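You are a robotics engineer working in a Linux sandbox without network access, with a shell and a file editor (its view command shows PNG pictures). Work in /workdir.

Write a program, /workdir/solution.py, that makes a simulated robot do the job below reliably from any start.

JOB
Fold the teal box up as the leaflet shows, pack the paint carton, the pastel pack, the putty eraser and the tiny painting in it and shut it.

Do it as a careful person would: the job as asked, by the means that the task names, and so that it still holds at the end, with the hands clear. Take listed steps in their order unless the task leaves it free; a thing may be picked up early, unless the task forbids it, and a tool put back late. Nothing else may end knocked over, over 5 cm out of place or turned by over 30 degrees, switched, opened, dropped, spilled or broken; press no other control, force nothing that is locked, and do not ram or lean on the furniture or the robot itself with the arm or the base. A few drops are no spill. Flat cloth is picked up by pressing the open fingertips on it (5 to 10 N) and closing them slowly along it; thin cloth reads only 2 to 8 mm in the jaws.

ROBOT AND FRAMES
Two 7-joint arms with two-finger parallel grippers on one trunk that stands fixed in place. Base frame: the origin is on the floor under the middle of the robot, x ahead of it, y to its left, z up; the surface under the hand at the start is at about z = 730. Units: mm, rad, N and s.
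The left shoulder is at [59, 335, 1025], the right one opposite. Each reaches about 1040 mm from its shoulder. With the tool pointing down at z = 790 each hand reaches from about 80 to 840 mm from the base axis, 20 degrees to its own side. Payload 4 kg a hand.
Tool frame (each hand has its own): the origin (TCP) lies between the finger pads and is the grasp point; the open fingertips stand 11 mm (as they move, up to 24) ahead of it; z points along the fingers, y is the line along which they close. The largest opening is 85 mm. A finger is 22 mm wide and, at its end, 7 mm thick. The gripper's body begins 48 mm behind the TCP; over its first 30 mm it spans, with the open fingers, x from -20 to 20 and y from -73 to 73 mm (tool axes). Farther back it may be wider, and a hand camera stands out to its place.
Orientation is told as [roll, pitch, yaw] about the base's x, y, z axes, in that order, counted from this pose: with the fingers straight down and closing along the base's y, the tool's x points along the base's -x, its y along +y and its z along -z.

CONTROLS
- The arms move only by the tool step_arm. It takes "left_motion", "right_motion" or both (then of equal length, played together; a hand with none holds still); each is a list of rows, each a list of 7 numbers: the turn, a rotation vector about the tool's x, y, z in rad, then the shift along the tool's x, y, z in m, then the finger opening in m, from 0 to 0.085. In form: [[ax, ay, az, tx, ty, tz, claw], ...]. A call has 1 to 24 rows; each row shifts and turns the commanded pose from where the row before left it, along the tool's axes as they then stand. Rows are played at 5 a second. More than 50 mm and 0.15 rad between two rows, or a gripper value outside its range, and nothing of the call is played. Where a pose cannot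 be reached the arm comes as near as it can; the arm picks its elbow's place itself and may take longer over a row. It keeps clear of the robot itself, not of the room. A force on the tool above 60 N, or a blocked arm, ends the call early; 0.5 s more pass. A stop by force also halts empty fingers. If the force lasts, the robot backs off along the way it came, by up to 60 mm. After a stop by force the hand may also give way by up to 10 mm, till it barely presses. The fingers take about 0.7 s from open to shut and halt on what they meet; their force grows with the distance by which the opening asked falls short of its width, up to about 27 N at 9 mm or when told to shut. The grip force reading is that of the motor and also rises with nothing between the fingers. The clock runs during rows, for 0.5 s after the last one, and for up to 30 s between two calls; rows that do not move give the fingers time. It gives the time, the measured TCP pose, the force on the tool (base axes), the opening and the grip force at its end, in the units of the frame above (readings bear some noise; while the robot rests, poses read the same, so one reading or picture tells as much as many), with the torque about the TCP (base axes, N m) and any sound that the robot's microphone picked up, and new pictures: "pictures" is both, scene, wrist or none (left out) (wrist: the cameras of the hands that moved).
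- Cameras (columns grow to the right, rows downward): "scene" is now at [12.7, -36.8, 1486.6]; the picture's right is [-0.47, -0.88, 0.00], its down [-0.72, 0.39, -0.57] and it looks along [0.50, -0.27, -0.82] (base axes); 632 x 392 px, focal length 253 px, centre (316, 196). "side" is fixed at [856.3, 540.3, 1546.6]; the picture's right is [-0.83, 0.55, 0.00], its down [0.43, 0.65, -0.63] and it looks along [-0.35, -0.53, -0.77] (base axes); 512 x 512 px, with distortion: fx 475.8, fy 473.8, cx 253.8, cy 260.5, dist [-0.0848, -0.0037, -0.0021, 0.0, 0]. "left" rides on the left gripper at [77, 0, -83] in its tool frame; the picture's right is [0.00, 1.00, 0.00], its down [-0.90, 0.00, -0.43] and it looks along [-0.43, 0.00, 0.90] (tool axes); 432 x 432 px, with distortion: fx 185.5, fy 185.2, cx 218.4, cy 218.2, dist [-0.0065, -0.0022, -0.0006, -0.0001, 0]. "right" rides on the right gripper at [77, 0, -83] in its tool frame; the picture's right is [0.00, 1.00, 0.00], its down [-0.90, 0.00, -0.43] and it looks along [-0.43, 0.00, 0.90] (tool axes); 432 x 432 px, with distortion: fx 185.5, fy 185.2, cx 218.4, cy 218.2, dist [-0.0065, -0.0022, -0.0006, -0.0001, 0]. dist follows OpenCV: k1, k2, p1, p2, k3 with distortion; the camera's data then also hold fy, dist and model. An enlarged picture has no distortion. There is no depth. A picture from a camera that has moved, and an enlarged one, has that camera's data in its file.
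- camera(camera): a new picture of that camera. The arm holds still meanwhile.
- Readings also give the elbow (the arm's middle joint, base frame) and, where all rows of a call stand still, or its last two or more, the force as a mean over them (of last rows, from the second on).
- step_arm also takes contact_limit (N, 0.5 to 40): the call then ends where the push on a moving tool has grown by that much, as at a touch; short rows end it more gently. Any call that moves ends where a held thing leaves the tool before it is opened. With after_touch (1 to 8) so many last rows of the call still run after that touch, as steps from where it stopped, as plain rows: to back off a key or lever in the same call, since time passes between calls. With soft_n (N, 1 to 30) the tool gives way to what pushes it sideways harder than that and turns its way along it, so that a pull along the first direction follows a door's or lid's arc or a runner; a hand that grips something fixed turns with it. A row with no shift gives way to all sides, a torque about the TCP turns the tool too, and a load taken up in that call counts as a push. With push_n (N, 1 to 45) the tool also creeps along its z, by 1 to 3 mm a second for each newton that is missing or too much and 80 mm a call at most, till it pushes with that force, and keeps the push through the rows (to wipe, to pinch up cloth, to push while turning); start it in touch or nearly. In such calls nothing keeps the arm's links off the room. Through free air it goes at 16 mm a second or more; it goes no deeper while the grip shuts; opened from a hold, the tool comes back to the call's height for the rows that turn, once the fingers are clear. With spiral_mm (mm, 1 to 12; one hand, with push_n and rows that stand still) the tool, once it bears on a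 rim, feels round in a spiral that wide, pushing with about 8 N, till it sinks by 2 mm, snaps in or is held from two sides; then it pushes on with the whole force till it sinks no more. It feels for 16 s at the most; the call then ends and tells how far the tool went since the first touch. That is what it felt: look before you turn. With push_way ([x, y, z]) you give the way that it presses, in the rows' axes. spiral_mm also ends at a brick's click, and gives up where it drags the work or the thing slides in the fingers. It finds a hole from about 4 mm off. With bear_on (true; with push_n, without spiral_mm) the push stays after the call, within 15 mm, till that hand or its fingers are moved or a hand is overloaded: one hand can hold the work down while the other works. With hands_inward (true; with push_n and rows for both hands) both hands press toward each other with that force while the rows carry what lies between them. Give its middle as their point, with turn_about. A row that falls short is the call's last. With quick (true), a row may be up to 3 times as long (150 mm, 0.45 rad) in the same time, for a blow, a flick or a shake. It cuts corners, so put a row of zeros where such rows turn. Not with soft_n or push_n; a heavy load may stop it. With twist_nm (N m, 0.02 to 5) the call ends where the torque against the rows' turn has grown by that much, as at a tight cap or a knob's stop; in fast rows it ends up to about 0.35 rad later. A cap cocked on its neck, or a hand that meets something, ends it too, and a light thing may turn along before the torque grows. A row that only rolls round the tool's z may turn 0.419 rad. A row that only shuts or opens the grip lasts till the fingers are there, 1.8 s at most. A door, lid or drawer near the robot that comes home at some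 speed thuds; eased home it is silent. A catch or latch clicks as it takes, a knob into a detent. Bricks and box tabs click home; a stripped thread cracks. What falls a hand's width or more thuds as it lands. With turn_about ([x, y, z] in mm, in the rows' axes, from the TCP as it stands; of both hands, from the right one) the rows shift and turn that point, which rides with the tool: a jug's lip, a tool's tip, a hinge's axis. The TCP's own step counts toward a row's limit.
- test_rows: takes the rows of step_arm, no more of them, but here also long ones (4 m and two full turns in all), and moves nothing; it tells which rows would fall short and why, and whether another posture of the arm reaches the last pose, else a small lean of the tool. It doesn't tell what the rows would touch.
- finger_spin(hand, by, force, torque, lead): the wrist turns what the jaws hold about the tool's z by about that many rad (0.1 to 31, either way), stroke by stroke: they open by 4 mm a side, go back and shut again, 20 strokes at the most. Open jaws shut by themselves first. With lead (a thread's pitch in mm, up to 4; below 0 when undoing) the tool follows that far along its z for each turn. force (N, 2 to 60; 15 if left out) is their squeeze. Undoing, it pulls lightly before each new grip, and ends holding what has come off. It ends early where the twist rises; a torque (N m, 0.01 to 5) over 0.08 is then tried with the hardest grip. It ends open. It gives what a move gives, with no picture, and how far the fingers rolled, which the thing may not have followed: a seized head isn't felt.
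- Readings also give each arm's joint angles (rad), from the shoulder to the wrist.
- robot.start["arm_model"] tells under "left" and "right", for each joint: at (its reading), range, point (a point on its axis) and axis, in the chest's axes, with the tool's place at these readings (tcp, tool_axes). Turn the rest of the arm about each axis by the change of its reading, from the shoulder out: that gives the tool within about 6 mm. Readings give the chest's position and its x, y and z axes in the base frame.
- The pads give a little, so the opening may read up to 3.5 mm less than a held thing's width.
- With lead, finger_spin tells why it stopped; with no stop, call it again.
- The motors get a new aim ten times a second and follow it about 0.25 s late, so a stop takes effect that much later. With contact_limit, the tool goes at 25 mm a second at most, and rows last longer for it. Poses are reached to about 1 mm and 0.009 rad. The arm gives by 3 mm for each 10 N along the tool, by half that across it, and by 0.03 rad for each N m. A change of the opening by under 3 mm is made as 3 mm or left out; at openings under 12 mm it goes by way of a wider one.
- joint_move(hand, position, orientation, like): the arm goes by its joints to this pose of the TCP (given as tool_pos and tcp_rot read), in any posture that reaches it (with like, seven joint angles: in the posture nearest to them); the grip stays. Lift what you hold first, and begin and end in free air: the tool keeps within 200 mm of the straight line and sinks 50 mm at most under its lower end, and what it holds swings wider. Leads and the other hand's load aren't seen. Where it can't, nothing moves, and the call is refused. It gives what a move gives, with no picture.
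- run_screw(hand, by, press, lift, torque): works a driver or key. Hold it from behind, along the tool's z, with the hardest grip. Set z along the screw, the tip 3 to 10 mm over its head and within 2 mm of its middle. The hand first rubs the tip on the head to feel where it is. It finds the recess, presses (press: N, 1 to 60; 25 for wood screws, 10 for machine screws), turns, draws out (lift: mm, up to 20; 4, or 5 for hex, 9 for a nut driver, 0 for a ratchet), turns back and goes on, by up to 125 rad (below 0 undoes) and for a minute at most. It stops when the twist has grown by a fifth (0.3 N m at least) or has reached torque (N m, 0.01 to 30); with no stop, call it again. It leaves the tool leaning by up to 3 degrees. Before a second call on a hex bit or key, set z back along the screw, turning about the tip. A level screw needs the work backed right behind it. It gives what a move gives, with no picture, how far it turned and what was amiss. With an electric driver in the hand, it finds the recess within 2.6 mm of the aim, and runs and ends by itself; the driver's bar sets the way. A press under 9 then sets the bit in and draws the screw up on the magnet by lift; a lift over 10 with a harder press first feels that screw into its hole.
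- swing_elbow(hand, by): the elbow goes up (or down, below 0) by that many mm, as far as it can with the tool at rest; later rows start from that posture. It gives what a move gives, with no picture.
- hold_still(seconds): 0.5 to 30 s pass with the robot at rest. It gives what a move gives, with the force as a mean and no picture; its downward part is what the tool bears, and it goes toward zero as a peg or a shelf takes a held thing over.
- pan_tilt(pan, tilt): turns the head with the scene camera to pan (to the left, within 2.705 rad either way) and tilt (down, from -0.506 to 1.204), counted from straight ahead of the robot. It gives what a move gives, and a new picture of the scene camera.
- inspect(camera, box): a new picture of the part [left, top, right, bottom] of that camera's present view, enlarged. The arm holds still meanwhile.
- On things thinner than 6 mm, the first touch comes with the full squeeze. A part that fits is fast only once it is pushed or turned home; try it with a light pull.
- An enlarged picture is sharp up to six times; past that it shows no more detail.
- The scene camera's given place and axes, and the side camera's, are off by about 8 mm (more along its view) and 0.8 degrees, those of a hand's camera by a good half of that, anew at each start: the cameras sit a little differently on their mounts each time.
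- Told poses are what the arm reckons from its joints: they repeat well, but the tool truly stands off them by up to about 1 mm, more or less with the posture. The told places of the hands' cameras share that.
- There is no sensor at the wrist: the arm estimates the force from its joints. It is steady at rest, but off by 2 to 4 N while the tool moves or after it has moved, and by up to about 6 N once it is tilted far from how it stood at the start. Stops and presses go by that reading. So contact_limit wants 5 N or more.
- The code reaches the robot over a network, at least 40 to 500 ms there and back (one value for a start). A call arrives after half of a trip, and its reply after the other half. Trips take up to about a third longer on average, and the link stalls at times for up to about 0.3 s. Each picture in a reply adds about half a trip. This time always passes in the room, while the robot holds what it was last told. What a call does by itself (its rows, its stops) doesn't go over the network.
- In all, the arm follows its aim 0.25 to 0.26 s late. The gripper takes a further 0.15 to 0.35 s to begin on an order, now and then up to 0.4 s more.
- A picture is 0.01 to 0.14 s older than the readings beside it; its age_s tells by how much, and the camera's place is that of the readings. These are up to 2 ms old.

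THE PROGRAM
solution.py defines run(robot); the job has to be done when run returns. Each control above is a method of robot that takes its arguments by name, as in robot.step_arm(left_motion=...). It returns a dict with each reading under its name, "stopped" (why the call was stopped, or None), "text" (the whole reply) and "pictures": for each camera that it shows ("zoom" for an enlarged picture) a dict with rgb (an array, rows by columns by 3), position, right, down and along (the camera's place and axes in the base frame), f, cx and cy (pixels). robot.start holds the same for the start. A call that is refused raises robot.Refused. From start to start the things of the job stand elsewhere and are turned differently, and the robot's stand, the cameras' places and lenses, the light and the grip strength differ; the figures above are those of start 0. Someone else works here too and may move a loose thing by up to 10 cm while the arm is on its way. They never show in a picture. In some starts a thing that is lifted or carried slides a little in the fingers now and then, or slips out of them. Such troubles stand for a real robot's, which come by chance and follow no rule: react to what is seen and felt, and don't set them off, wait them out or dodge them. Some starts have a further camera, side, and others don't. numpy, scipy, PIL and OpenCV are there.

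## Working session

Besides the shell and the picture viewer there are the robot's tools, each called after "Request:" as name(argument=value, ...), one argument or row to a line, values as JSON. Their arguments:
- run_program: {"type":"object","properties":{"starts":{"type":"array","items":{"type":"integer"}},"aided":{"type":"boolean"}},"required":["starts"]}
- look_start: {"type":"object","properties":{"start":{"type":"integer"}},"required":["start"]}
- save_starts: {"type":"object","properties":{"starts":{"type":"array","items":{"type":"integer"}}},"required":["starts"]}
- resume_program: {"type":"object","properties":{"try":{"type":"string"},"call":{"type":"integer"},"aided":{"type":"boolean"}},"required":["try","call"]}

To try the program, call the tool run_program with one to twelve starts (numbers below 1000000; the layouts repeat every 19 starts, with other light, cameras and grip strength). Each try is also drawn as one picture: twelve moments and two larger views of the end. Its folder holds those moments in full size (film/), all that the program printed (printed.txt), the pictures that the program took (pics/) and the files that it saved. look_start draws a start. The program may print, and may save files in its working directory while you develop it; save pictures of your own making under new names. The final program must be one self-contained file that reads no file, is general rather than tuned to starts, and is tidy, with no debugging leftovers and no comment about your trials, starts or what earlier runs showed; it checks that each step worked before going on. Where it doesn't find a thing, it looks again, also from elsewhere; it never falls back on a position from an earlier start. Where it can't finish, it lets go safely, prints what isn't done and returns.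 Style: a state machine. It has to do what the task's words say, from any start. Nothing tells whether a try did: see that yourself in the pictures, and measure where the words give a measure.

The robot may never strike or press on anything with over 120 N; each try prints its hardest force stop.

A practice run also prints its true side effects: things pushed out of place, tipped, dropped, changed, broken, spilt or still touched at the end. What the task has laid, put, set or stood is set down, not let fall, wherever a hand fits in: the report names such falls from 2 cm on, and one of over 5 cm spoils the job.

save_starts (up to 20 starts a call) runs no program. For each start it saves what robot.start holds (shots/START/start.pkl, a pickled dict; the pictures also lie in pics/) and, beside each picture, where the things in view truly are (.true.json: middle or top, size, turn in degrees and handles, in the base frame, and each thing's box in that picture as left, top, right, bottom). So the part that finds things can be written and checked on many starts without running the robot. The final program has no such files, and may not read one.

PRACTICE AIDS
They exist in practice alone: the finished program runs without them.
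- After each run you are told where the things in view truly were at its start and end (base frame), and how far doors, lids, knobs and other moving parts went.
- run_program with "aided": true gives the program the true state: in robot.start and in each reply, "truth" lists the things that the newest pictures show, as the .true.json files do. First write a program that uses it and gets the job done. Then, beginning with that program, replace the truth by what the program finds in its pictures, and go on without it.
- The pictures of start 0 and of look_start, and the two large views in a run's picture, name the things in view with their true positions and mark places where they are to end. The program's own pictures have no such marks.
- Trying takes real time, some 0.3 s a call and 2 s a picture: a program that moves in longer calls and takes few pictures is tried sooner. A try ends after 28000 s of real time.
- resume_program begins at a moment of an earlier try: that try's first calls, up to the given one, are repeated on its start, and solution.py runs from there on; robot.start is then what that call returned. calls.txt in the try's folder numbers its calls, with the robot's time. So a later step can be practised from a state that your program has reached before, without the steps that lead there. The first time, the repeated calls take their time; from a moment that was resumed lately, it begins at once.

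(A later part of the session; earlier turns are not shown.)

```bash
cd /workdir && cat src/e_folder.py src/e_packer.py
```

```text
# ---------------------------------------------------------------- handling the card

CLAMP_STAGES = [(-35, 16, 24), (-15, 16, 24), (0, 13, 27), (10, 7, 28), (17, 2, 26)]


def ray(angle):
    """A direction across the box, as (v, z): 0 points to the lid and 90 up."""
    return vec(cos(angle), sin(angle))


def on_inner_wall(wall, top, inner, distance):
    """A point (v, z) on the outer face of the inner wall, for the angles of its three creases."""
    angles = 180 - np.cumsum([wall, top, inner])
    return (vec(-81.6, BOARD / 2) + 48.1 * ray(angles[0]) + 6.8 * ray(angles[1])
            + distance * ray(angles[2]) + BOARD / 2 * ray(angles[2] + 90))


def on_lid(wall, lid, distance):
    """A point (v, z) on the outer face of the lid, for the angles of its two creases."""
    return (vec(81.5, BOARD / 2) + 48.2 * ray(wall) + distance * ray(wall + lid)
            + BOARD / 2 * ray(wall + lid - 90))


def along_lid(wing, tilt):
    """Tool axes that point down the lid toward its crease, tilted out to clear the flap."""
    side = PANELS[wing].out[0]
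    return turn(Z, -side * tilt) @ turn(X, -90) @ down(90 + 90 * side)


def wing_pinch(box, wing, angle, width=0):
    """The pose that has the top of a wing between the pads, with the wing at an angle."""
    point = PANELS[wing].hinge + 27 * PANELS[wing].out + 35 * Y
    return box.bent({wing: angle}).tip(wing, point, along_lid(wing, 17), width)


def wing_clamp(box, wing, depth, behind, before):
    """The pose with the pads behind and before the lid, at a depth past the crease of a wing."""
    axes = along_lid(wing, np.interp(depth, [-30, 10], [3, 18]))
    point = PANELS[wing].hinge + 30 * Y + (before - behind) / 2 * Z - depth * PANELS[wing].out
    return box.tip("lid", point + 11 * axes[:, 0], axes, before + behind)


def backed_off(pose, distance):
    return pose._replace(p=pose.p - distance * pose.axes[:, 2])


class Folder:
    """The moves that hold, slide and bend the box, wherever it was last seen."""

    def __init__(self, rig, eyes):
        self.rig = rig
        self.eyes = eyes

    @property
    def frame(self):
        return self.eyes.box.frame

    def at(self, point, axes, width=0):
        return self.frame.tip(point, axes, width)

    def jaws(self, u, first, second, yaw):
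        """The pose with the pads' ends at two points (v, z), the one with less v first."""
        dv, dz = second - first
        axes = turn(X, np.degrees(np.arctan2(dz, dv))) @ down(yaw)
        return self.at((u, *(first + second) / 2), axes, np.hypot(dv, dz))

    def within_reach(self, hand, point, axes, limit=25):
        """The tool axes, leaned along the box if the point cannot be reached otherwise."""
        pose = leaned(hand, self.at(point, axes), self.frame.axes[:, 0], limit)
        return self.frame.axes.T @ pose.axes

    def travel(self, hand, pose, height=130):
        self.rig.travel(hand, pose, self.frame.origin[2] + height)

    def tip_height(self, hand):
        return self.rig.fingertips(hand)[2] - self.frame.origin[2]

    def follow(self, hand, path, corrections=2, **options):
        """Go along a path and make up at its end for what the arm gives under load."""
        self.rig.go(hand, *path, settle=2, **options)
        for _ in range(corrections):
            self.rig.shift(hand, np.clip(path[-1].p - self.rig.pose(hand).p, -5, 5), settle=2)

    def bear_down(self, hand, force):
        """Keep pressing straight down, giving way sideways so as not to drag the box.

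        An outstretched arm may not manage the whole force; then it presses with less.
        """
        way = (self.rig.aim[hand].axes.T @ -Z).tolist()
        for push in range(force, force - 16, -5):
            with suppress(Jam):
                self.rig.go(hand, self.rig.aim[hand], settle=10, push_n=push, push_way=way,
                            soft_n=3, bear_on=True)
                return
        raise Jam("the hand cannot bear down")

    def hold(self, hand, point, axes, width, force):
        """Press a flat panel on the table."""
        axes = self.within_reach(hand, (*point, 0), axes, 20)
        self.travel(hand, self.at((*point, BOARD + 2 + lead(axes, -Z)), axes, width))
        self.bear_down(hand, force)

    def ease_off(self, hand):
        self.rig.sync(hand)
        self.rig.shift(hand, Z * (0.5 * max(0, self.rig.force(hand)[2]) + 2), step=5, settle=0)

    def release(self, hand):
        """Ease a pressing hand off and raise it."""
        self.ease_off(hand)
        self.rig.shift(hand, 30 * Z)
        self.rig.sync(hand)

    def withdraw(self, hand):
        """Open fingers that pinch something, and draw the hand back along them."""
        rig = self.rig
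        self.ease_off(hand)
        if rig.width(hand) > rig.aim[hand].width + 1.5:
            rig.grip(hand, 85 if rig.width(hand) < 20 else min(85, rig.width(hand) + 15), settle=6)
        back = -rig.aim[hand].axes[:, 2]
        rig.shift(hand, 20 * back, step=4, settle=0)
        rig.shift(hand, back * np.clip((190 - self.tip_height(hand)) / max(back[2], 0.1), 0, 260))

    def slide(self, contacts, frames):
        """Take the flat blank between the hands by two opposite edges and slide it along."""
        def poses(stages):
            return {hand: [contact_pose(hand, frame, contact, gap, height)
                           for frame, gap, height in stages] for hand, contact in contacts.items()}

        start, end = frames[0], frames[-1]
        for hand, path in poses([(start, 10, 110)]).items():
            self.travel(hand, path[0], 180)
        self.rig.play(poses([(start, 10, 10)]))
        self.rig.play(poses([(start, 10, -1), (start, -3, -1)]), step=5, settle=2)
        self.rig.play(poses([(frame, -3, -1) for frame in frames[1:]]), step=10, settle=2)
        self.rig.play(poses([(end, 8, 0), (end, 8, 110)]))

    def lift(self, hand, name, axes, angle):
        """Raise a flat panel by the friction of a fingertip that pushes against its edge."""
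        rig, out, length = self.rig, PANELS[name].out, span(name)
        crease = PANELS[name].hinge * (1, 1, 0) + out * lead(axes, -out)

        def at(distance, height):
            return self.at(crease + out * distance + Z * height, axes)

        self.travel(hand, at(length + 5, lead(axes, -Z) + 5))
        rig.shift(hand, -9 * Z, settle=0, contact_limit=5)
        free, way = rig.force(hand), self.frame.axes @ out
        level = min(self.tip_height(hand), lead(axes, -Z)) - 1
        rig.go(hand, at(length + 5, level), at(length - 4, level), step=3)
        edge = rig.pose(hand).p
        for _ in range(8):
            push, weight = np.array([way, Z]) @ (rig.force(hand) - free)
            if push - 0.45 * max(weight, 0) > 17 or (edge - rig.pose(hand).p) @ way > 12:
                break
            rig.shift(hand, -way * np.clip((19.5 - push) / 2, 1, 4) + Z * np.clip(weight / 3, 0, 3))
        start = rig.aim[hand]
        radius = length - (rig.pose(hand).p - start.p) @ way
        rig.go(hand, *(start._replace(p=start.p + radius * (way * (cos(a) - 1) + Z * sin(a))
                                      + Z * min(a / 2, 4))
                       for a in (2, 4, 6, 9, 12, 16, *np.linspace(20, angle, 12))))
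        top = length * sin(angle) + 8
        rig.go(hand, at(length * cos(angle) + 8, top), at(length + 6, top), step=10)

    def sweep(self, name, axes, first, last):
        """Poses in which the shut fingers stand against the back of a panel as it turns."""
        panel, length = PANELS[name], span(name)
        fingers = FINGERS @ axes.T
        poses = []
        for angle in np.linspace(first, last, int(abs(last - first) / 8) + 2):
            overlap = np.interp(angle, [90, 140], [18, 13])
            edge = length * sin(angle) - BOARD / 2 * cos(angle)
            height = edge - overlap * (1 if angle < 90 else sin(angle))
            height = max(height, 1.5 + lead(axes, -Z))
            near = fingers[fingers[:, 2] + height <= max(edge, 2) + 0.5]
            distance = np.max(((height + near[:, 2]) * cos(angle) + BOARD / 2) / sin(angle)
                              - near @ panel.out)
            poses.append(self.at(panel.hinge + panel.out * distance + Z * height, axes))
        return poses

    def bend(self, hand, name, axes, first, last, seconds):
        """Push a raised panel on to an angle and keep it there while the crease sets."""
        path = self.sweep(name, axes, first, last)
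        outside = path[0].p + 6 * self.frame.axes @ PANELS[name].out
        self.travel(hand, path[0]._replace(p=outside), 100)
        self.follow(hand, path, step=8)
        self.rig.wait(seconds)
        self.rig.go(hand, *self.sweep(name, axes, last, min(75, last - 20)), step=10)
        self.rig.shift(hand, 50 * Z)

    def swing_ear(self, hand, name, axes, last):
        """Sweep an ear of a standing side inward and keep it there while the crease sets."""
        side, end = PANELS[PANELS[name].parent], PANELS[name]
        crease = side.hinge * (1, 0, 0) + end.hinge * (0, 1, 0) + 14 * Z
        fingers = FINGERS[FINGERS[:, 2] > -34] @ axes.T

        def at(angle, gap=0):
            along = end.out * cos(angle) - side.out * sin(angle)
            behind = end.out * sin(angle) + side.out * cos(angle)
            depth = fingers @ behind
            contact = np.average(fingers @ along, weights=np.exp((depth.min() - depth) / 1.5))
            return self.at(crease + along * (36 - contact)
                           + behind * (BOARD / 2 + gap - depth.min()), axes)

        first = min(-25, self.eyes.box.angles[name] - 10)
        self.travel(hand, at(first, 10), 100)
        self.follow(hand, [at(angle) for angle in np.linspace(first, last, 18)])
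        self.rig.wait(12)
        self.rig.go(hand, *(at(angle) for angle in np.linspace(last, 70, 8)))
        self.rig.shift(hand, 60 * Z)

    def pinch(self, hand, crease, outward, axes):
        """Take a half-raised panel by its faces just above its crease, and stand it upright."""
        def at(distance, height, width):
            return self.at((0, crease + outward * distance, height), axes, width)

        self.travel(hand, at(9, 70, 70), 100)
        self.rig.go(hand, at(9, 12, 70))
        self.rig.go(hand, at(2.5, 12, 40), at(0, 12, 15), at(0, 12, 0), settle=4)
        return self.rig.width(hand) > 1.5

    def raise_front(self):
        """Draw the front wall up by the inner wall."""
        def at(angle):
            lean = np.interp(angle, [30, 65], [0, 24])
            point = vec(-81.6, BOARD / 2) + 54.9 * ray(180 - angle) + 10.5 * ray(90 - lean)
            return self.at((0, *point), turn(X, -lean) @ down(180))

        if self.pinch(R, -136.5, -1, down(180)):
            self.rig.go(R, *(at(angle) for angle in range(5, 66, 5)), step=5)
            self.rig.wait(5)
        held = self.rig.width(R) > 1.5
        self.rig.grip(R, 50)
        self.rig.shift(R, 60 * Z)
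        return held

    def roll_front(self):
        """Roll the inner wall over the ears between the jaws. True if they shut on both walls."""
        u, across = 45, ray(30)
        path = []
        for wall, inner, width, gap in ((25, 48, 0.01, 22), (35, 48, 0.01, 14), (45, 48, 0.01, 10),
                                        (60, 52, 15, 7), (72, 62, 36, 5), (82, 72, 42, 2),
                                        (90, 82, 42, 0)):
            pad = on_inner_wall(wall, inner / 10, inner, 29) - gap * across
            path.append(self.jaws(u, pad - width * across, pad, 180))
        self.travel(R, path[0], 130)
        self.rig.go(R, *path[1:], step=6)
        path = []
        for total in range(95, 156, 10):
            outer = vec(-83.1, np.interp(total, [90, 115, 160], [43, 36, 20]))
            inner = min(total - 10, 100)
            path.append(self.jaws(u, outer, on_inner_wall(90, total - inner, inner, 32), 180))
        self.rig.go(R, *path, step=3, swing=2.3, settle=2)
        self.rig.go(R, self.at((u, -74, 14), down(180), 18), step=3, settle=2)
        self.rig.go(R, self.at((u, -78, 14), down(180)), settle=4)
        return self.rig.width(R) < 24

    def seat_front(self):
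        """Press the wall top down while the other hand draws the tabs into their slots."""
        self.release(L)
        self.rig.go(L, self.at((-30, 50, 110), FROM_BACK))
        self.rig.go(L, *(self.at(point, FROM_CORNER)
                         for point in ((-35, -25, 110), (-45, -81.5, 85), (-45, -81.5, 64))))
        self.rig.shift(L, -14 * Z, settle=0, contact_limit=5)
        self.bear_down(L, 42)
        self.rig.shift(R, -7.5 * Z, step=1.5)
        self.rig.wait(12)
        self.rig.sync(R)
        self.rig.grip(R, 30, settle=10)
        self.rig.shift(R, 70 * Z)
        self.release(L)

    def press_front(self, u):
        """Press the top of the locked front wall level."""
        self.travel(R, self.at((u, -78, 62), down(90)), 110)
        self.rig.shift(R, -14 * Z, settle=0, contact_limit=5)
        self.bear_down(R, 44)
        self.rig.wait(10)
        self.release(R)

    def raise_back(self):
        """Draw the lid and the back wall up by the flap."""
        def at(angle, pull):
            lean = np.interp(angle, [30, 62], [0, 25])
            point = vec(81.5, BOARD / 2) + (200.6 + pull) * ray(angle) + 10.5 * ray(90 + lean)
            return self.at((0, *point), turn(X, lean) @ down(0))

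        if self.pinch(L, 282.1, 1, down(0)):
            self.rig.go(L, *(at(angle, min(3, angle / 5)) for angle in range(2, 63, 4)), step=12)
            self.rig.go(L, *(at(angle, 0) for angle in range(55, 29, -5)), step=12)
        self.rig.grip(L, 60)
        self.rig.shift(L, 50 * Z)

    def behind_lid(self, point):
        return self.at((0, *(point - 7 * ray(120))), turn(X, -60) @ down(180))

    def push_back(self):
        """Reach under the raised lid and push the back wall upright, close to its top."""
        crease = vec(81.5, BOARD / 2)
        self.travel(L, self.at((0, 340, 170), turn(X, -25) @ down(180)), 260)
        self.rig.go(L, self.behind_lid(crease + 250 * ray(20)))
        self.rig.go(L, *(self.behind_lid(crease + 180 * ray(angle))
                         for angle in (20, 30, 38, 46, 54, 62)), step=15)
        self.rig.go(L, *(self.behind_lid(on_lid(wall, 15, distance))
                         for wall, distance in ((55, 100), (65, 65), (78, 35), (90, 15))), step=10)

    def leave_back(self):
        self.rig.go(L, *map(self.behind_lid, (on_lid(65, 15, 40), vec(200, 90), vec(290, 110))),
                    self.at((0, 340, 150), turn(X, -35) @ down(180)), step=15)

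    def push_along(self, distance):
        """Slide the open box toward its lid, with two fingers against the front wall."""
        self.travel(R, self.at((0, -110, 30), FROM_FRONT, 85), 100)
        self.rig.go(R, self.at((0, distance - 93, 30), FROM_FRONT, 85), step=8)
        self.rig.go(R, self.at((0, distance - 115, 60), FROM_FRONT, 85))

    def come_to_wing(self, pose):
        self.travel(L, leaned(L, backed_off(pose, 70)), 250)
        self.rig.go(L, pose, step=15)

    def leave_wing(self):
        self.rig.go(L, leaned(L, backed_off(self.rig.aim[L], 70)), step=15)
        self.rig.shift(L, (250 - self.tip_height(L)) * Z)

    def turn_wing(self, wing):
        """Take a wing of the raised lid by its faces and turn it in."""
        box = self.eyes.box
        first = box.angles[wing]
        self.come_to_wing(wing_pinch(box, wing, first, 45))
        self.rig.go(L, wing_pinch(box, wing, first), settle=5)
        if self.rig.width(L) > 1.5:
            self.rig.go(L, *(wing_pinch(box, wing, x) for x in np.linspace(first, 98, 20)))
            self.rig.wait(10)
            self.rig.go(L, *(wing_pinch(box, wing, x) for x in np.linspace(98, 58, 8)))
        self.rig.grip(L, 40, settle=4)
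        self.leave_wing()

    def clamp_wing(self, wing, angle):
        """Slide the jaws over a half-turned wing, and squeeze it to the lid till it has set."""
        box, depth = self.eyes.box, CLAMP_STAGES[-1][0]
        gap = ((depth - 1) * sin(angle) + BOARD / 2) / -cos(angle)
        first, *path = (wing_clamp(box, wing, *stage) for stage in CLAMP_STAGES)
        self.come_to_wing(first)
        self.rig.go(L, *path, step=4)
        self.rig.go(L, *(wing_clamp(box, wing, depth, 2, x) for x in (22, 18, 14, gap)), settle=4)
        self.rig.wait(12)
        self.rig.go(L, wing_clamp(box, wing, depth, 2, 26), wing_clamp(box, wing, 0, 12, 50),
                    step=4, settle=3)
        self.leave_wing()

    def back_front(self):
        """Stand the fingers before the front wall, so that the box cannot slide off."""
        self.travel(R, self.at((0, -110, 38), FROM_FRONT), 100)
        self.rig.go(R, self.at((0, -93, 38), FROM_FRONT), step=8)

    def leave_front(self):
        self.rig.go(R, self.at((0, -103, 38), FROM_FRONT), step=1.5)
        self.rig.go(R, self.at((0, -135, 45), FROM_FRONT))

    def lid_jaws(self, angle, distance, height):
        """One pad behind the upright back wall and the other on the lid."""
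        return self.jaws(0, on_lid(90, angle, distance), vec(84, height), 180)

    def roll_lid(self):
        """Tip the lid forward between the jaws until its flap hangs over the front wall."""
        stages = ((25, 42, 38), (40, 41, 36), (50, 40, 36), (60, 40, 38), (66, 60, 40), (70, 75, 40))
        self.follow(L, [self.lid_jaws(*stage) for stage in stages], 1, step=4, swing=3)

    def tuck_flap(self):
        """Push the flap in behind the front wall and roll the lid down with it."""
        crease = vec(81.5, 49.6) + 152.4 * ray(160)
        path = []
        for angle in range(40, 101, 10):
            v, z = crease + 40 * ray(160 + angle) + BOARD / 2 * ray(70 + angle)
            path.append(self.at((0, v - 11, max(53, z - 8)), down(90)))
        self.follow(L, [self.lid_jaws(70, 75, 40)], 1)
        self.rig.go(R, self.at((0, -135, 78), down(90)))
        self.follow(R, [*path, self.at((0, -81.5, 53), down(90))], 1, step=4)
        for angle in (76, 82, 86, 90):
            self.rig.go(L, self.lid_jaws(angle, 74, 38), step=3, settle=2)
        self.rig.go(R, self.at((0, -92, 55), down(90)), step=2)

    def press_lid(self):
        self.travel(R, self.at((0, -55, 70), down(90)), 115)
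        self.rig.go(R, self.at((0, -55, 49), down(90)), step=5, settle=2)
        self.rig.wait(8)
        self.rig.shift(L, self.frame.axes @ vec(0, 20, 60))
        self.rig.shift(R, 60 * Z)


# ---------------------------------------------------------------- handling the things

OVER_THINGS = 35
OVER_WALLS = 68
OVER_ALL = 280


class Packer:
    """The moves of the right hand that take a thing up and set it down."""

    def __init__(self, rig, eyes):
        self.rig = rig
        self.eyes = eyes
        self.name = None
        self.side = None
        self.held = None

    @property
    def width(self):
        return THINGS[self.name].size[self.side]

    def hover(self, name, grasp):
        """Look at a thing from just above it."""
        frame = self.eyes.things[name]
        pose = frame.tip(grasp.point + 100 * Z, grasp.axes, 85)
        far = np.linalg.norm((pose.p - self.rig.aim[R].p)[:2]) > 150
        self.rig.travel(R, leaned(R, pose), frame.origin[2] + far * OVER_ALL)
        return self.eyes.view(R)

    def take(self, name, grasp):
        """Close the fingers on a thing. False if they did not get it."""
        rig, frame = self.rig, self.eyes.things[name]
        self.name, self.side = name, grasp.side
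        pose = leaned(R, frame.tip(grasp.point + 6 * Z, grasp.axes, self.width), limit=8)
        rig.travel(R, Pose(pose.p + 55 * Z, pose.axes, min(85, self.width + 16)),
                   frame.origin[2] + 100)
        if rig.shift(R, -55 * Z, settle=1, contact_limit=8):
            rig.shift(R, 3 * Z)
        rig.grip(R, self.width - 18, settle=4)
        if not -11 < rig.width(R) - self.width < 4:
            self.leave()
            return False
        aim = rig.aim[R]
        self.held = Pose(frame.from_base(aim.p), frame.axes.T @ aim.axes, aim.width)
        rig.carrying = True
        return True

    def carry(self, place):
        """Bring the thing over a place before the box: low, unless it has walls to clear."""
        _, v, z = self.eyes.box.frame.from_base(self.carried().origin)
        height = OVER_THINGS if v < -140 else OVER_WALLS
        self.rig.shift(R, (height - z) * Z, step=15)
        goal = self.over(place, height)
        self.rig.go(R, *self.eyes.room.route(R, self.rig.aim[R], goal), goal, settle=2)

    def leave(self):
        self.rig.carrying = False
        self.rig.grip(R, min(85, self.width + 10), settle=4)
        self.rig.shift(R, 90 * Z, step=15)

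    def carried(self):
        """Where the thing in the hand is."""
        pose = self.rig.pose(R)
        axes = pose.axes @ self.held.axes.T
        x, y, z = pose.p - axes @ self.held.p
        return Frame(x, y, np.degrees(np.arctan2(axes[1, 0], axes[0, 0])), z)

    def under_hand(self):
        """Where the thing would lie had it dropped straight down."""
        frame = self.carried()
        return Frame(*frame.origin[:2], frame.yaw, self.eyes.box.frame.origin[2])

    def over(self, place, height):
        """The pose that holds the thing above a place, whichever way round suits the wrist."""
        poses = [Pose(frame.to_base(self.held.p + height * Z), frame.axes @ self.held.axes,
                      self.held.width) for frame in (place, place.moved(dyaw=180))]
        return min(poses, key=lambda pose: abs(hand_yaw(R, pose.axes) - 135))

    def check_grip(self):
        """See how far the thing lies off the middle of the fingers, and allow for it."""
        expected = self.carried()
        seen, fit = fit_thing(self.eyes.view(R), THINGS[self.name], expected, 0)
        offset = expected.from_base(seen.origin)
        if fit > 0.25 and abs(offset[self.side]) < 7:
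            self.held = self.held._replace(p=self.held.p - offset * np.eye(3)[1 - self.side])

    def set_down(self, place):
        """Lower the thing until it bears. False, and still holding it, if it is caught high."""
        rig = self.rig
        if not rig.go(R, self.over(place, 30), step=5, settle=0, contact_limit=8):
            lowest = self.over(place, 0)
            tips = lowest.p[2] + lowest.axes[2, 2] * tip_length(self.width)
            rig.go(R, self.over(place, place.origin[2] + BOARD - tips), step=3, contact_limit=6)
        if self.carried().origin[2] - place.origin[2] > 17:
            rig.go(R, self.over(place, OVER_WALLS), step=15)
            return False
        self.eyes.things[self.name] = place
        self.leave()
        return True
```

```bash
cd /workdir && cat src/f_job.py; cat dev/wrap.py; cat dev/x2.py
```

```text
# ---------------------------------------------------------------- the job

TABLE_HEIGHT = 730
HOME_POSTURE = {L: (-0.15, 0.31, -0.54, 1.42, 0.16, 1.45, 1.18),
                R: (0.78, 0.33, 0.86, 1.48, -0.27, 1.42, -1.5)}
FRONT_POSTURE = (0.92, 0.65, 0.6, 1.7, -0.55, 1.0, -0.04)
SEARCH_POINTS = (vec(560, -150, 1000), vec(650, -360, 990), vec(430, -330, 990))
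ABOVE_BOX = (R, 0, -30)
MOST_VISITS = {"survey": 5, "place": 8, "sides": 12, "front_ears": 12, "front_wall": 9,
               "roll": 4, "tabs": 6, "back_ears": 7, "wings": 12, "flap": 6, "back_wall": 5, "wing_room": 3,
               "pack": 30, "search": 8, "pick": 40, "put": 25, "shut": 4, "recover": 10}
RESTART = {"roll": "tabs", "pick": "pack", "put": "pack"}
KEPT_SHARE = 0.645
UPRIGHT = 76
WINGS = ("right wing", "left wing")
RAISED = {"back wall": (0, 90), "lid": (0, 40)}
LOCKED_FRONT = dict.fromkeys(("left side", "right side", "left front ear", "right front ear",
                              "front wall", "wall top", "inner wall"), 89.5)
SPRUNG_FRONT = {"front wall": 52, "wall top": 40, "inner wall": 68}


class Eyes:
    """What the wrist cameras have made out so far."""

    def __init__(self, rig):
        self.rig = rig
        self.mounts = {L: np.zeros(6), R: np.zeros(6)}
        self.casts = {L: np.zeros(2), R: np.zeros(2)}
        self.box = Box(Frame(470, 30, 0, TABLE_HEIGHT))
        self.things = {}
        self.room = None

    def view(self, hand):
        return View(self.rig.picture(hand), self.rig.pose(hand), self.mounts[hand],
                    self.casts[hand])

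    def assume(self, angles):
        self.box = self.box.bent(angles)

    def calibrate(self, views, box):
        """Fit the blank and, afresh, the way the cameras sit. Returns how well it fits."""
        for mount in self.mounts.values():
            mount[:] = 0
        self.box, share = fit_frame(views, box, list(self.mounts.values()))
        return share

    def find_blank(self, views):
        """Find the flat blank, whichever way it is turned. Returns how well it fits."""
        height = self.box.frame.origin[2]
        guesses = [search_box(views, Box(Frame(470, 30, yaw, height)), 200, 40)
                   for yaw in (0, 90, 180, 270)]
        return self.calibrate(views, max(guesses, key=lambda box: self.calibrate(views, box)))

    def track(self, view, unknown=()):
        """Update the place of the box. False if the picture does not show it plainly."""
        def fits(box):
            return [fit_frame([view], box, unknown=names) for names in {(), tuple(unknown)}]

        options = fits(self.box)
        if max(share for _, share in options) < 0.7:
            options += fits(search_box([view], self.box, 120, 30))
        box, share = max(options, key=lambda fit: fit[1])
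        if share > 0.5:
            self.box = box
        return share > 0.5

    def measure(self, view, name, low, high, unknown):
        """Measure a crease, paying no heed to other end panels whose angle is unknown."""
        ends = [other for other in unknown if other != name and len(family([other])) == 1]
        self.assume({name: measure_crease(view, self.box, name, low, high, ends)})

    def spot(self, views, name, least):
        """Look for a thing all over the table. True if it fits somewhere at least that well."""
        cells = CELLS + Z * self.box.frame.origin[2]
        frame, fit = max((find_thing(view, THINGS[name], cells) for view in views),
                         key=lambda found: found[1])
        if fit > least:
            self.things[name] = frame
        return fit > least

    def slot(self, name):
        return self.box.frame.within(*THINGS[name].slot)

    def spare_place(self, name):
        """A place before the box, as far from the other things as may be."""
        places = [self.box.frame.within(u, -160, THINGS[name].slot[2]) for u in (0, -50, 50)]
        gaps = [min([110, *(distance_from(frame, THINGS[other].size, place.origin)
                            for other, frame in self.things.items())]) for place in places]
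        return places[np.argmax(gaps)]

    def off_slot(self, view, name):
        """How far a thing sticks out of its slot."""
        thing, slot = THINGS[name], self.slot(name)
        frame, fit = fit_thing(view, thing, slot)
        if fit < 0.25:
            return np.inf
        self.things[name] = frame
        return distance_from(slot, thing.size, frame.to_base(rim(thing.size)[0])).max()


class Job:
    """The states of the job. Each does one step, looks at the result and names the next state."""

    def __init__(self, robot):
        self.rig = Rig(robot)
        self.eyes = Eyes(self.rig)
        self.folder = Folder(self.rig, self.eyes)
        self.packer = Packer(self.rig, self.eyes)
        self.visits = Counter()
        self.interrupted = None
        self.holding = None
        self.viewpoint = None
        self.moving = {}
        self.bend_to = {}
        self.packed = []
        self.slack = Counter()

    @property
    def angles(self):
        return self.eyes.box.angles

    def step(self, state):
        """Carry out a state and return the next one."""
        self.visits[state] += 1
        if self.visits[state] > MOST_VISITS[state]:
            raise GiveUp(f"the step '{state}' keeps failing")
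        try:
            return getattr(self, state)()
        except Slip:
            self.eyes.things[self.packer.name] = self.packer.under_hand()
            return "pack"
        except (Jam, self.rig.robot.Refused):
            if state != "recover":
                self.interrupted = state
            return "recover"

    def recover(self):
        """After a move that was stopped, take the hands off and see how the box stands."""
        if self.rig.carrying:
            return "put"
        self.hands_off()
        if self.viewpoint is None:
            return "survey"
        self.go_home()
        self.look()
        return RESTART.get(self.interrupted, self.interrupted)

    def hands_off(self):
        """Set down what is carried and draw both hands back, the one that holds the box last."""
        if self.rig.carrying:
            with suppress(Jam, Slip, self.rig.robot.Refused):
                self.rig.shift(R, -120 * Z, step=5, contact_limit=6)
            self.rig.carrying = False
        order = (R, L) if self.holding and self.holding[0] == L else (L, R)
        self.holding = None
        for hand in order:
            with suppress(Jam, self.rig.robot.Refused):
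                self.folder.withdraw(hand)

    def go_home(self):
        """Bring both arms into their plain postures, high over the table."""
        rig, high = self.rig, self.eyes.box.frame.origin[2] + 350
        for hand in (L, R):
            with suppress(Jam):
                rig.shift(hand, (high - rig.aim[hand].p[2]) * Z)
            rig.grip(hand, 85, settle=0)
        for hand, y in ((R, -290), (L, 300)):
            rig.take_posture(hand, Pose(vec(470, y, high), down(90), 85), HOME_POSTURE[hand])

    def look(self, viewpoint=None):
        """Find the box from a hand above it, and measure the creases that were being moved."""
        self.viewpoint = hand, u, v = viewpoint or self.viewpoint
        yaw, way = (0, 1) if hand == L else (180, -1)
        lowest = 310 if hand == L and self.angles["back wall"] > 25 else 235
        for aside, higher in ((0, 0), (50, 55), (110, 85)):
            pose = self.folder.at((u + 57 * way, v + aside * way, lowest + higher), down(yaw), 85)
            far = np.linalg.norm((self.rig.aim[hand].p - self.eyes.box.frame.origin)[:2]) > 300
            self.folder.travel(hand, leaned(hand, pose), OVER_ALL if far else 180)
            view = self.eyes.view(hand)
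            if self.eyes.track(view, self.moving):
                for name, limits in self.moving.items():
                    self.eyes.measure(view, name, *limits, self.moving)
                self.moving = {}
                return view
        raise GiveUp("the box cannot be made out")

    def park(self, hand):
        """Take a hand out of the other one's way."""
        offset, yaw = ((0, 400, 270), 45) if hand == L else ((0, -270, 210), 90)
        pose = Pose(self.eyes.box.frame.origin + offset, down(yaw), 85)
        self.folder.travel(hand, leaned(hand, pose), 130)

    def hold(self, hand, point, width, force, seen_from):
        """Have one hand hold the box down at a point, and the other see where it then lies."""
        if self.holding != (hand, point):
            self.let_go()
            self.park(hand)
            self.look((R if hand == L else L, 0, seen_from))
            self.holding = (hand, point)
            self.folder.hold(hand, point, FROM_FRONT if hand == R else FROM_BACK, width, force)
            self.look()

    def let_go(self):
        if self.holding:
            hand, self.holding = self.holding[0], None
            self.folder.release(hand)
            self.park(hand)

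    def overbend(self, name, first, most):
        """How far to bend a crease: the farther, the more it sprang back the last time."""
        if name in self.bend_to and self.angles[name] > 55:
            first = self.bend_to[name] + (92 - self.angles[name]) / KEPT_SHARE
        self.bend_to[name] = min(first, most)
        return self.bend_to[name]

    def survey(self):
        """Find the blank, feel the table's height, calibrate the cameras and map the table."""
        rig, eyes = self.rig, self.eyes
        x = 470 + (0, 60, -50)[(self.visits["survey"] - 1) % 3]
        high = eyes.box.frame.origin[2] + 350

        def over(y, lean=0):
            return Pose(vec(x, y, high), turn(X, lean) @ down(90), 85)

        self.go_home()
        views = []
        for left, right in ((over(420), over(-320, -10)), (over(230), over(-50))):
            rig.play({L: [left], R: [right]}, settle=2)
            views += [eyes.view(L), eyes.view(R)]
        rig.go(R, over(-290))
        if eyes.find_blank(views) < 0.6:
            return "survey"

        self.folder.travel(L, self.folder.at((0, 40, 25), down(90)), 200)
        if not rig.shift(L, -50 * Z, settle=0, contact_limit=5):
            return "survey"
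        x0, y0, _ = eyes.box.frame.origin
        eyes.box = Box(Frame(x0, y0, eyes.box.frame.yaw, rig.fingertips(L)[2] - BOARD))

        middle = eyes.box.frame.to_base(BLANK_MIDDLE)
        for hand, rest, stations in ((L, 380, ((90, 200), (0, 270), (180, 310))),
                                     (R, -290, ((90, 200), (180, 310), (270, 270)))):
            target = middle + Y * np.sign(rest) * 50
            for yaw, height in stations:
                pose = Pose(target + Z * height - 65 * down(yaw)[:, 0], down(yaw), 85)
                rig.travel(hand, leaned(hand, pose), middle[2] + 240)
                views.append(eyes.view(hand))
            rig.travel(hand, over(rest), middle[2] + 240)
        if eyes.calibrate(views, eyes.box) < 0.7:
            return "survey"
        for name in THINGS:
            eyes.spot(views[1:4:2], name, 0.2)
        eyes.room = Room(views, eyes.box, eyes.things)
        return "place"

    def place(self):
        """Slide the blank to where there is room to fold it."""
        room, frame = self.eyes.room, self.eyes.box.frame
        goal = room.work_place(frame.origin[2])
        if np.linalg.norm(goal.origin - frame.origin) < 8 and abs(wrap(goal.yaw - frame.yaw)) < 2:
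            return "sides"
        contacts, frames = room.best_hold(room.way(frame, goal))
        self.folder.slide(contacts, frames)
        self.eyes.box = self.eyes.box.placed(frames[-1])
        self.rig.travel(R, Pose(vec(470, -290, frame.origin[2] + 250), down(90), 85), 0)
        middle = frames[-1].to_base(BLANK_MIDDLE)
        self.rig.travel(L, leaned(L, Pose(middle + vec(0, 65, 300), down(90), 85)), 0)
        return "place" if self.eyes.track(self.eyes.view(L)) else "survey"

    def fold_side(self, name):
        """Raise a side off the table or, if it is raised, bend it on."""
        panel, folder = PANELS[name], self.folder
        far = panel.out[0] > 0
        self.hold(R, (-55 if far else 35, 0), 50, 42, 80)
        start = panel.hinge + panel.out * (span(name) + 17)
        axes = folder.within_reach(L, start, down(90 if far else 0))
        if self.angles[name] < 20:
            self.moving = {name: (0, 70)}
            folder.lift(L, name, axes, 75)
        else:
            ears = [key for key, other in PANELS.items() if other.parent == name]
            self.moving = {name: (0, 115), **dict.fromkeys(ears, (-40, 0))}
            folder.bend(L, name, axes, self.angles[name] - 12, self.overbend(name, 147, 156), 12)
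        self.look()

    def sides(self):
        for name in ("right side", "left side"):
            if self.angles[name] < 78:
                self.fold_side(name)
                return "sides"
        return "front_ears"

    def front_ears(self):
        self.hold(L, (0, 50), 85, 40, 0)
        for side, ear in (("right side", "right front ear"), ("left side", "left front ear")):
            if self.angles[ear] > 78 and self.angles[side] > 79:
                continue
            axes = self.folder.within_reach(R, 1.5 * PANELS[side].hinge + 40 * Z, down(90))
            if self.angles[ear] <= 78:
                self.moving = {side: (50, 110), ear: (-40, 120)}
                self.folder.swing_ear(R, ear, down(90), self.overbend(ear, 152, 165))
                self.eyes.assume({ear: 86})
                self.look()
            # The swing of the ear forces its side outward.
            if self.angles[side] < 84:
                self.moving = {side: (50, 110)}
                self.folder.bend(R, side, axes, 55, 95, 5)
                self.look()
            return "front_ears"
        return "front_wall"

    def face_front(self):
        """Hold the box with the left hand and bring the right one before it, elbow inward."""
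        self.hold(L, (0, 50), 85, 40, 0)
        ready = self.folder.at((0, -190, 130), down(180))
        self.folder.travel(R, ready)
        self.rig.take_posture(R, ready, FRONT_POSTURE)

    def front_wall(self):
        """Raise the inner wall off the table, and draw the front wall up by it."""
        if self.angles["front wall"] >= 20:
            return "roll"
        self.face_front()
        if self.angles["inner wall"] < 25:
            self.moving = {"inner wall": (0, 100)}
            self.folder.lift(R, "inner wall", down(180), 95)
        else:
            self.moving = {"front wall": (0, 60), "inner wall": (0, 90)}
            if self.folder.raise_front():
                self.moving["front wall"] = (22, 60)
        self.look()
        return "front_wall"

    def roll(self):
        """Roll the front wall over the ears and bring its tabs into their slots."""
        self.face_front()
        self.moving = {"front wall": (22, 95)}
        self.rig.clicks = 0
        if self.folder.roll_front():
            self.folder.seat_front()
            self.holding = None
< truncated lines 344-354 >
...self.angles["front wall"] > UPRIGHT
        self.eyes.assume(LOCKED_FRONT if locked else SPRUNG_FRONT)
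        return locked

    def tabs(self):
        """Press the wall top level, and over each tab too unless both were heard to click."""
        if not self.front_locked():
            return "roll"
        for u in (0,) if self.rig.clicks >= 2 else (-57, 57, 0):
            self.folder.press_front(u)
        return "back_ears" if self.front_locked() else "roll"

    def back_ears(self):
        self.hold(R, (0, -25), 85, 40, 150)
        for name in ("right back ear", "left back ear"):
            if self.angles[name] < 75:
                self.moving = {name: (-40, 120)}
                axes = self.folder.within_reach(L, (-130, 115, 14), down(0))
                self.folder.swing_ear(L, name, axes, self.overbend(name, 152, 165))
                self.look()
                return "back_ears"
        return "flap"

    def flap(self):
        if self.angles["flap"] > 30:
            return "back_wall"
        self.hold(R, (0, 215), 70, 34, 295)
        self.moving = {"flap": (0, 90)}
        self.folder.lift(L, "flap", down(0), 90)
        self.look()
        return "flap"

    def back_wall(self):
        if self.angles["back wall"] > 25:
            return "wing_room"
        self.hold(R, (0, -25), 85, 30, 150)
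        self.moving, self.viewpoint = RAISED, ABOVE_BOX
        self.folder.raise_back()
        self.folder.push_back()
        self.rig.wait(10)
        self.folder.leave_back()
        self.eyes.assume({"back wall": 40, "lid": 15})
        self.park(L)
        self.let_go()
        self.look()
        return "back_wall"

    def wing_room(self):
        """Slide the box along until the left hand can reach round both wings."""
        def moved(distance):
            return self.eyes.box.placed(self.eyes.box.frame.within(0, distance, 0))

        def reach(box):
            return min(reach_margin(L, wing_pinch(box, wing, 0)) for wing in WINGS)

        distance = max(range(0, 211, 10), key=lambda x: min(0, reach(moved(x))))
        if distance:
            self.folder.push_along(distance)
            self.eyes.box = moved(distance)
        self.moving = {"back wall": (20, 60), "flap": (10, 90)}
        return "wings"

    def wings(self):
        """Turn each wing of the raised lid half in, then squeeze it on so that it stays."""
        for wing in WINGS:
            if self.angles[wing] < 81:
                self.hold(R, (0, -25), 85, 40, 150)
                self.moving = {"back wall": (20, 60), wing: (0, 115), "flap": (10, 90)}
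                if self.angles[wing] < 42:
                    self.folder.turn_wing(wing)
                else:
                    self.folder.clamp_wing(wing, self.overbend(wing, 156, 164))
                self.look()
                return "wings"
        self.park(L)
        self.let_go()
        return "pack"

    def waiting(self):
        return [name for name in THINGS if name not in self.packed]

    def pack(self):
        """See which of the things that were set down lie where they should."""
        self.moving = RAISED
        view = self.look(ABOVE_BOX)
        self.packed = [name for name in self.packed
                       if self.eyes.off_slot(view, name) < self.slack[name]]
        return "pick" if self.waiting() else "shut"

    def search(self):
        """Look for the next thing from several places over the table and the box."""
        eyes, views = self.eyes, []
        aside = vec(*(40 * ray(110 * self.visits["search"])), 0)
        for point in (eyes.box.frame.to_base((57, -30, 235)), *SEARCH_POINTS):
            self.rig.travel(R, leaned(R, Pose(point + aside, down(180), 85)), point[2])
            views.append(eyes.view(R))
        return "pick" if eyes.spot(views, self.waiting()[0], 0.2) else "search"

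    def pick(self):
        eyes, (name, *others) = self.eyes, self.waiting()
        if name not in eyes.things:
            return "search"
        view = self.packer.hover(name, eyes.room.best_grasp(name, eyes.things, eyes.box))
        expected = eyes.things.pop(name)
        for other in others:
            eyes.spot([view], other, 0.65)
        if not eyes.spot([view], name, 0.5):
            return "search"
        if np.linalg.norm(eyes.things[name].origin - expected.origin) > 25:
            return "pick"
        grasp = eyes.room.best_grasp(name, eyes.things, eyes.box)
        return "put" if self.packer.take(name, grasp) else "pack"

    def put(self):
        """Set the thing in its slot or, held the wrong way or finding no room, before the box."""
        eyes, packer, name = self.eyes, self.packer, self.packer.name
        eyes.things.pop(name, None)
        slot, spare = eyes.slot(name), eyes.spare_place(name)
        packer.carry(spare)
        if packer.side == THINGS[name].grip_side:
            packer.check_grip()
            self.rig.go(R, *(packer.over(x, OVER_WALLS) for x in (spare, slot)), step=25, settle=2)
            if packer.set_down(slot):
                self.packed.append(name)
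                self.slack[name] += 10
                return "pack"
            packer.carry(spare)
        return "pack" if packer.set_down(spare) else "put"

    def shut(self):
        folder = self.folder
        self.moving = {"back wall": (20, 92), "lid": (0, 95)}
        folder.back_front()
        folder.push_back()
        folder.roll_lid()
        folder.leave_front()
        self.eyes.assume({"back wall": 90, "lid": 68})
        self.moving = {"lid": (40, 90)}
        self.look((R, 0, -150))
        self.moving = {"back wall": (20, 92), "lid": (0, 95)}
        folder.tuck_flap()
        folder.press_lid()
        self.park(L)
        self.eyes.assume({"back wall": 88, "lid": 92, "flap": 86})
        self.moving = {"lid": (0, 95)}
        self.look((R, 150, 0))
        self.park(R)
        return "done" if self.angles["lid"] > 85 else "shut"

    def undone(self):
        steps = [] if self.visits["pack"] else ["folding the box"]
        return [*steps, *("packing the " + name for name in self.waiting()), "shutting the box"]


def run(robot):
    job = Job(robot)
    state = "survey"
    try:
        while state != "done":
            state = job.step(state)
    except GiveUp as reason:
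        job.hands_off()
        print(f"Stopped because {reason}. Not done: {', '.join(job.undone())}.")


# ================= DEV WRAPPER
import pickle, base64, traceback, zlib, builtins
LOGF=[]
def print(*a,**k):
    if not LOGF: LOGF.append(open('log.txt','w'))
    builtins.print(*a,**k,file=LOGF[0],flush=True)
np.set_printoptions(precision=1, suppress=True, linewidth=200)
PIV={'back wall':(0,81.5),'front wall':(0,-81.6),'right side':(101.5,0),'left side':(-101.5,0)}
TN={'lid flap':'flap','left lid wing':'left wing','right lid wing':'right wing'}
AB=lambda n:{'lid':'LID','flap':'FL'}.get(n) or ''.join(w[0] for w in n.split()).upper()+('g' if 'wing' in n else '')
class D: truth={};ang={};frame=None;log=[];old={};rob=None;ncall=0;things={}
def absorb(r):
    th={x['name']:x for x in r.get('truth',[])};D.truth=th
    for n,x in th.items():
        if 'now' in x: D.ang[TN.get(n[9:],n[9:])]=x['now']
        if n in THINGS: D.things[n]=x
    D.frame=None
    if 'teal box' in th:
        b=th['teal box'];P=[b['centre'][:2]];M=[(0,0)]
        for n,m in PIV.items():
            if 'teal box '+n in th: P.append(th['teal box '+n]['pivot'][:2]);M.append(m)
        P=np.array(P);M=np.array(M,float);yaw=b['yaw']
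        if len(P)>2:
            p=P-P.mean(0);m=M-M.mean(0);yaw=np.degrees(np.arctan2((m[:,0]*p[:,1]-m[:,1]*p[:,0]).sum(),(m*p).sum()))
        D.frame=Frame(*(P.mean(0)-turn(Z,yaw)[:2,:2]@M.mean(0)),yaw,730)
def changes():
    s=' '.join(f'{AB(n)}={a:.0f}' for n,a in D.ang.items() if abs(a-D.old.get(n,0))>1.5)
    D.old.update({n:a for n,a in D.ang.items() if abs(a-D.old.get(n,0))>1.5});return s
class Spy:
    def __init__(s,r): s._r=r;s.start=r.start;s.Refused=r.Refused
    def __getattr__(s,n):
        f=getattr(s._r,n)
        def g(**k):
            D.ncall+=1
            try: r=f(**k)
            except s.Refused as e: print('\n   REFUSED',D.ncall,n,str(e)[:200]);raise
            if 'truth' in r and r.get('pictures'): absorb(r)
            if r.get('stopped') and 'as much as' not in r['stopped'] and ('left the tool' not in r['stopped'] or D.state in('pick','put')): print('\n   STOP',D.ncall,r['stopped'][:150])
            for l in r['text'].split('\n'):
                if l and n not in('camera','inspect') and not l.startswith(('time','left_','right_','chest','head','left joints','right joints','stopped','stops so')): print('\n   NOTE',D.ncall,l[:200])
            return r
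        return g
_view=Eyes.view;_track=Eyes.track;_measure=Eyes.measure;_spot=Eyes.spot
def view(s,hand):
    v=_view(s,hand)
    D.log.append(dict(call=D.ncall,hand=hand,cam={k:(x if k!='rgb' else cv2.imencode('.png',x)[1]) for k,x in v.camera.items()},tool=tuple(s.rig.pose(hand)),mount=v.mount.copy(),est=(*s.box.frame.origin,s.box.frame.yaw),angles=dict(s.box.angles),true=None if D.frame is None else (*D.frame.origin,D.frame.yaw),tang=dict(D.ang),things=dict(D.things),state=D.state))
    return v
def err(f):
    return 'no truth' if D.frame is None else f'err {D.frame.from_base(f.origin)[:2]} {wrap(f.yaw-D.frame.yaw):.1f}'
def track(s,v,unknown=()):
    D.log[-1]['unknown']=dict(unknown)
    f0=s.box.frame;ok=_track(s,v,unknown);f=s.box.frame
    print(f'\n  #{D.ncall} {"" if ok else "FAIL "}sh {max(fit_frame([v],s.box,unknown=x,reaches=(3,))[1] for x in ((),unknown)):.2f} mv {f0.from_base(f.origin)[:2]} {err(f)} | {changes()} |',end='')
    return ok
def measure(s,v,name,*a,**k):
    _measure(s,v,name,*a,**k);fresh='teal box '+{b:a for a,b in TN.items()}.get(name,name) in D.truth
    print(f' {AB(name)} {s.box.angles[name]:.0f}/{D.ang.get(name,0):.0f}{"" if fresh else "?"}',end='')
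_fit=fit_thing;_find=find_thing
def terr(name,f):
    t=D.things.get(name)
    return '' if f is None or t is None else f"e{f.from_base([*t['centre'][:2],0])[:2]} {wrap(f.yaw-t['yaw'],180):.0f}{'' if name in D.truth else '?'}"
def find_thing(*a):
    D.quiet=True;r=_find(*a);D.quiet=False;D.q=max(D.q,r[1]);return r
def fit_thing(v,th,f0,*a):
    f,q=_fit(v,th,f0,*a)
    if not D.quiet: n=[k for k in THINGS if THINGS[k] is th][0];print(f' [{n[:6]} q{q:.2f} off{f0.from_base(f.origin)[:2]} {terr(n,f)}]',end='')
    return f,q
D.quiet=False
def spot(s,views,name,least):
    D.q=0;ok=_spot(s,views,name,least)
    if ok or least<0.6: print(f' <{name[:6]} q{D.q:.2f} {terr(name,s.things[name]) if ok else "MISS"}>',end='')
    return ok
Eyes.view=view;Eyes.track=track;Eyes.measure=measure;Eyes.spot=spot
def show(rig,fr,tag):
    print(f'\n  {tag:>11} #{D.ncall}',*(f"{h[0]} {fr.from_base(rig.fingertips(h))} F{rig.force(h)@fr.axes} w{rig.width(h):.0f} el{rig.state[h+'_elbow'][1]:.0f} |" for h in(L,R)),end=' ')
def traced(name):
    f=getattr(Folder,name)
    def g(s,*a,**k):
        r=f(s,*a,**k);show(s.rig,s.frame,name)
        if PEEK and name in PEEK: D.rob.camera(camera='scene');print(changes(),'' if D.frame is None else s.frame.from_base(D.frame.origin)[:2],end='')
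        return r
    setattr(Folder,name,g)
_lift=Folder.lift
def lift(s,hand,name,axes,angle):
    play=s.rig.play;out=PANELS[name].out;h=PANELS[name].hinge;log=[]
    def spy(*a,**k):
        r=play(*a,**k);t=s.frame.from_base(s.rig.fingertips(hand));F=s.rig.force(hand)@s.frame.axes
        log.append(f'({(t-h)@out-span(name)-lead(axes,-out):.1f},{t[2]:.1f} F{F@out:.0f},{F[2]:.0f})');return r
    s.rig.play=spy
    try: _lift(s,hand,name,axes,angle)
    finally: del s.rig.play
    if LIFTLOG: print('\n   lift',*log[1:-1],end='')
Folder.lift=lift;LIFTLOG=True
def tracep(name):
    f=getattr(Packer,name)
    def g(s,*a,**k):
        print(f' ({name} z{s.rig.fingertips(R)[2]-730:.1f} w{s.rig.width(R):.1f} g{s.rig.state["right_gripper_force"]:.0f})',end='');return f(s,*a,**k)
    setattr(Packer,name,g)
tracep('leave');tracep('check_grip')
def snapshot(job):
    e=job.eyes;f=lambda fr:(*fr.origin[:2],fr.yaw,fr.origin[2])
    return zlib.compress(pickle.dumps(dict(job={k:v for k,v in vars(job).items() if k not in('rig','eyes','folder','packer')},mounts=e.mounts,frame=f(e.box.frame),angles=e.box.angles,things={n:f(x) for n,x in e.things.items()},room=None if e.room is None else {k:(v.astype(np.int16) if isinstance(v,np.ndarray) else v) for k,v in vars(e.room).items()},w={h:job.rig.aim[h].width for h in(L,R)},ang=D.ang,ncall=D.ncall,state=D.state)))
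def restore(job,blob):
    d=pickle.loads(zlib.decompress(base64.b64decode(blob)));e=job.eyes;vars(job).update(d['job']);e.mounts=d['mounts'];e.box=Box(Frame(*d['frame']),d['angles']);e.things={n:Frame(*x) for n,x in d['things'].items()}
    if d['room']: e.room=Room.__new__(Room);vars(e.room).update({k:(v.astype(float) if isinstance(v,np.ndarray) else v) for k,v in d['room'].items()})
    for h in(L,R): job.rig.aim[h]=job.rig.aim[h]._replace(width=d['w'][h])
    D.ang=d['ang'];D.ncall=d['ncall'];return d['state']
def run(robot):
    D.rob=robot=Spy(robot);absorb(robot.start)
    for n in TRACE: traced(n)
    job=Job(robot);D.state='survey'
    if RESUME: D.state=restore(job,RESUME)
    try:
        while D.state not in('done',STOP_AT):
            open(f'snap_{D.ncall:04d}_{D.state}.bin','wb').write(snapshot(job))
            print(f'\n== {D.state} #{D.ncall} t{job.rig.state["time"]:.0f}',end='')
            if job.visits[D.state]>MAXV: break
            D.state=job.step(D.state)
        open(f'snap_{D.ncall:04d}_{D.state}.bin','wb').write(snapshot(job))
    except GiveUp as e: print('\nGIVEUP',e);job.hands_off()
    except Exception: print('\n'+'\n'.join(l for l in traceback.format_exc().split('\n') if '^^' not in l)[-700:])
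    print('\nEND',D.state,f'#{D.ncall} t{job.rig.state["time"]:.0f}',' '.join(f'{AB(n)}={a:.0f}' for n,a in D.ang.items()))
    pickle.dump(D.log,open('views.pkl','wb'))
    t=open('log.txt').read();builtins.print(t[t.rindex('\nEND')+1:].strip(),'|',' '.join(f'{k}{v}' for k,v in job.visits.items()),'| stops',t.count('STOP '),'err' if 'File "' in t else '',*re.findall('GIVEUP.*',t))
AID_FRAME=AID_ANGLE=True;RESUME=None;STOP_AT=None;MAXV=14
TRACE='come_to_wing push_along pinch raise_front roll_front seat_front press_front raise_back push_back leave_back roll_lid tuck_flap press_lid'.split()
PEEK='roll_front seat_front press_front raise_back push_back roll_lid tuck_flap'.split()
_go=Rig.go;_wait=Rig.wait
def peek(rig,tag):
    D.rob.camera(camera='scene');fr=D.frame or Frame(0,0,0,730)
    print(f"\n    {tag} #{D.ncall} L{fr.from_base(rig.fingertips(L))} F{rig.force(L)@fr.axes} w{rig.width(L):.1f} g{rig.state['left_gripper_force']:.0f} box{fr.origin[:2]} {fr.yaw:.1f} {changes()}",end='')
import sys
def go(s,hand,*a,**k):
    r=_go(s,hand,*a,**k);n=sys._getframe(1).f_code.co_name
    if n in('turn_wing','clamp_wing'): peek(s,n)
    return r
Rig.go=go
```

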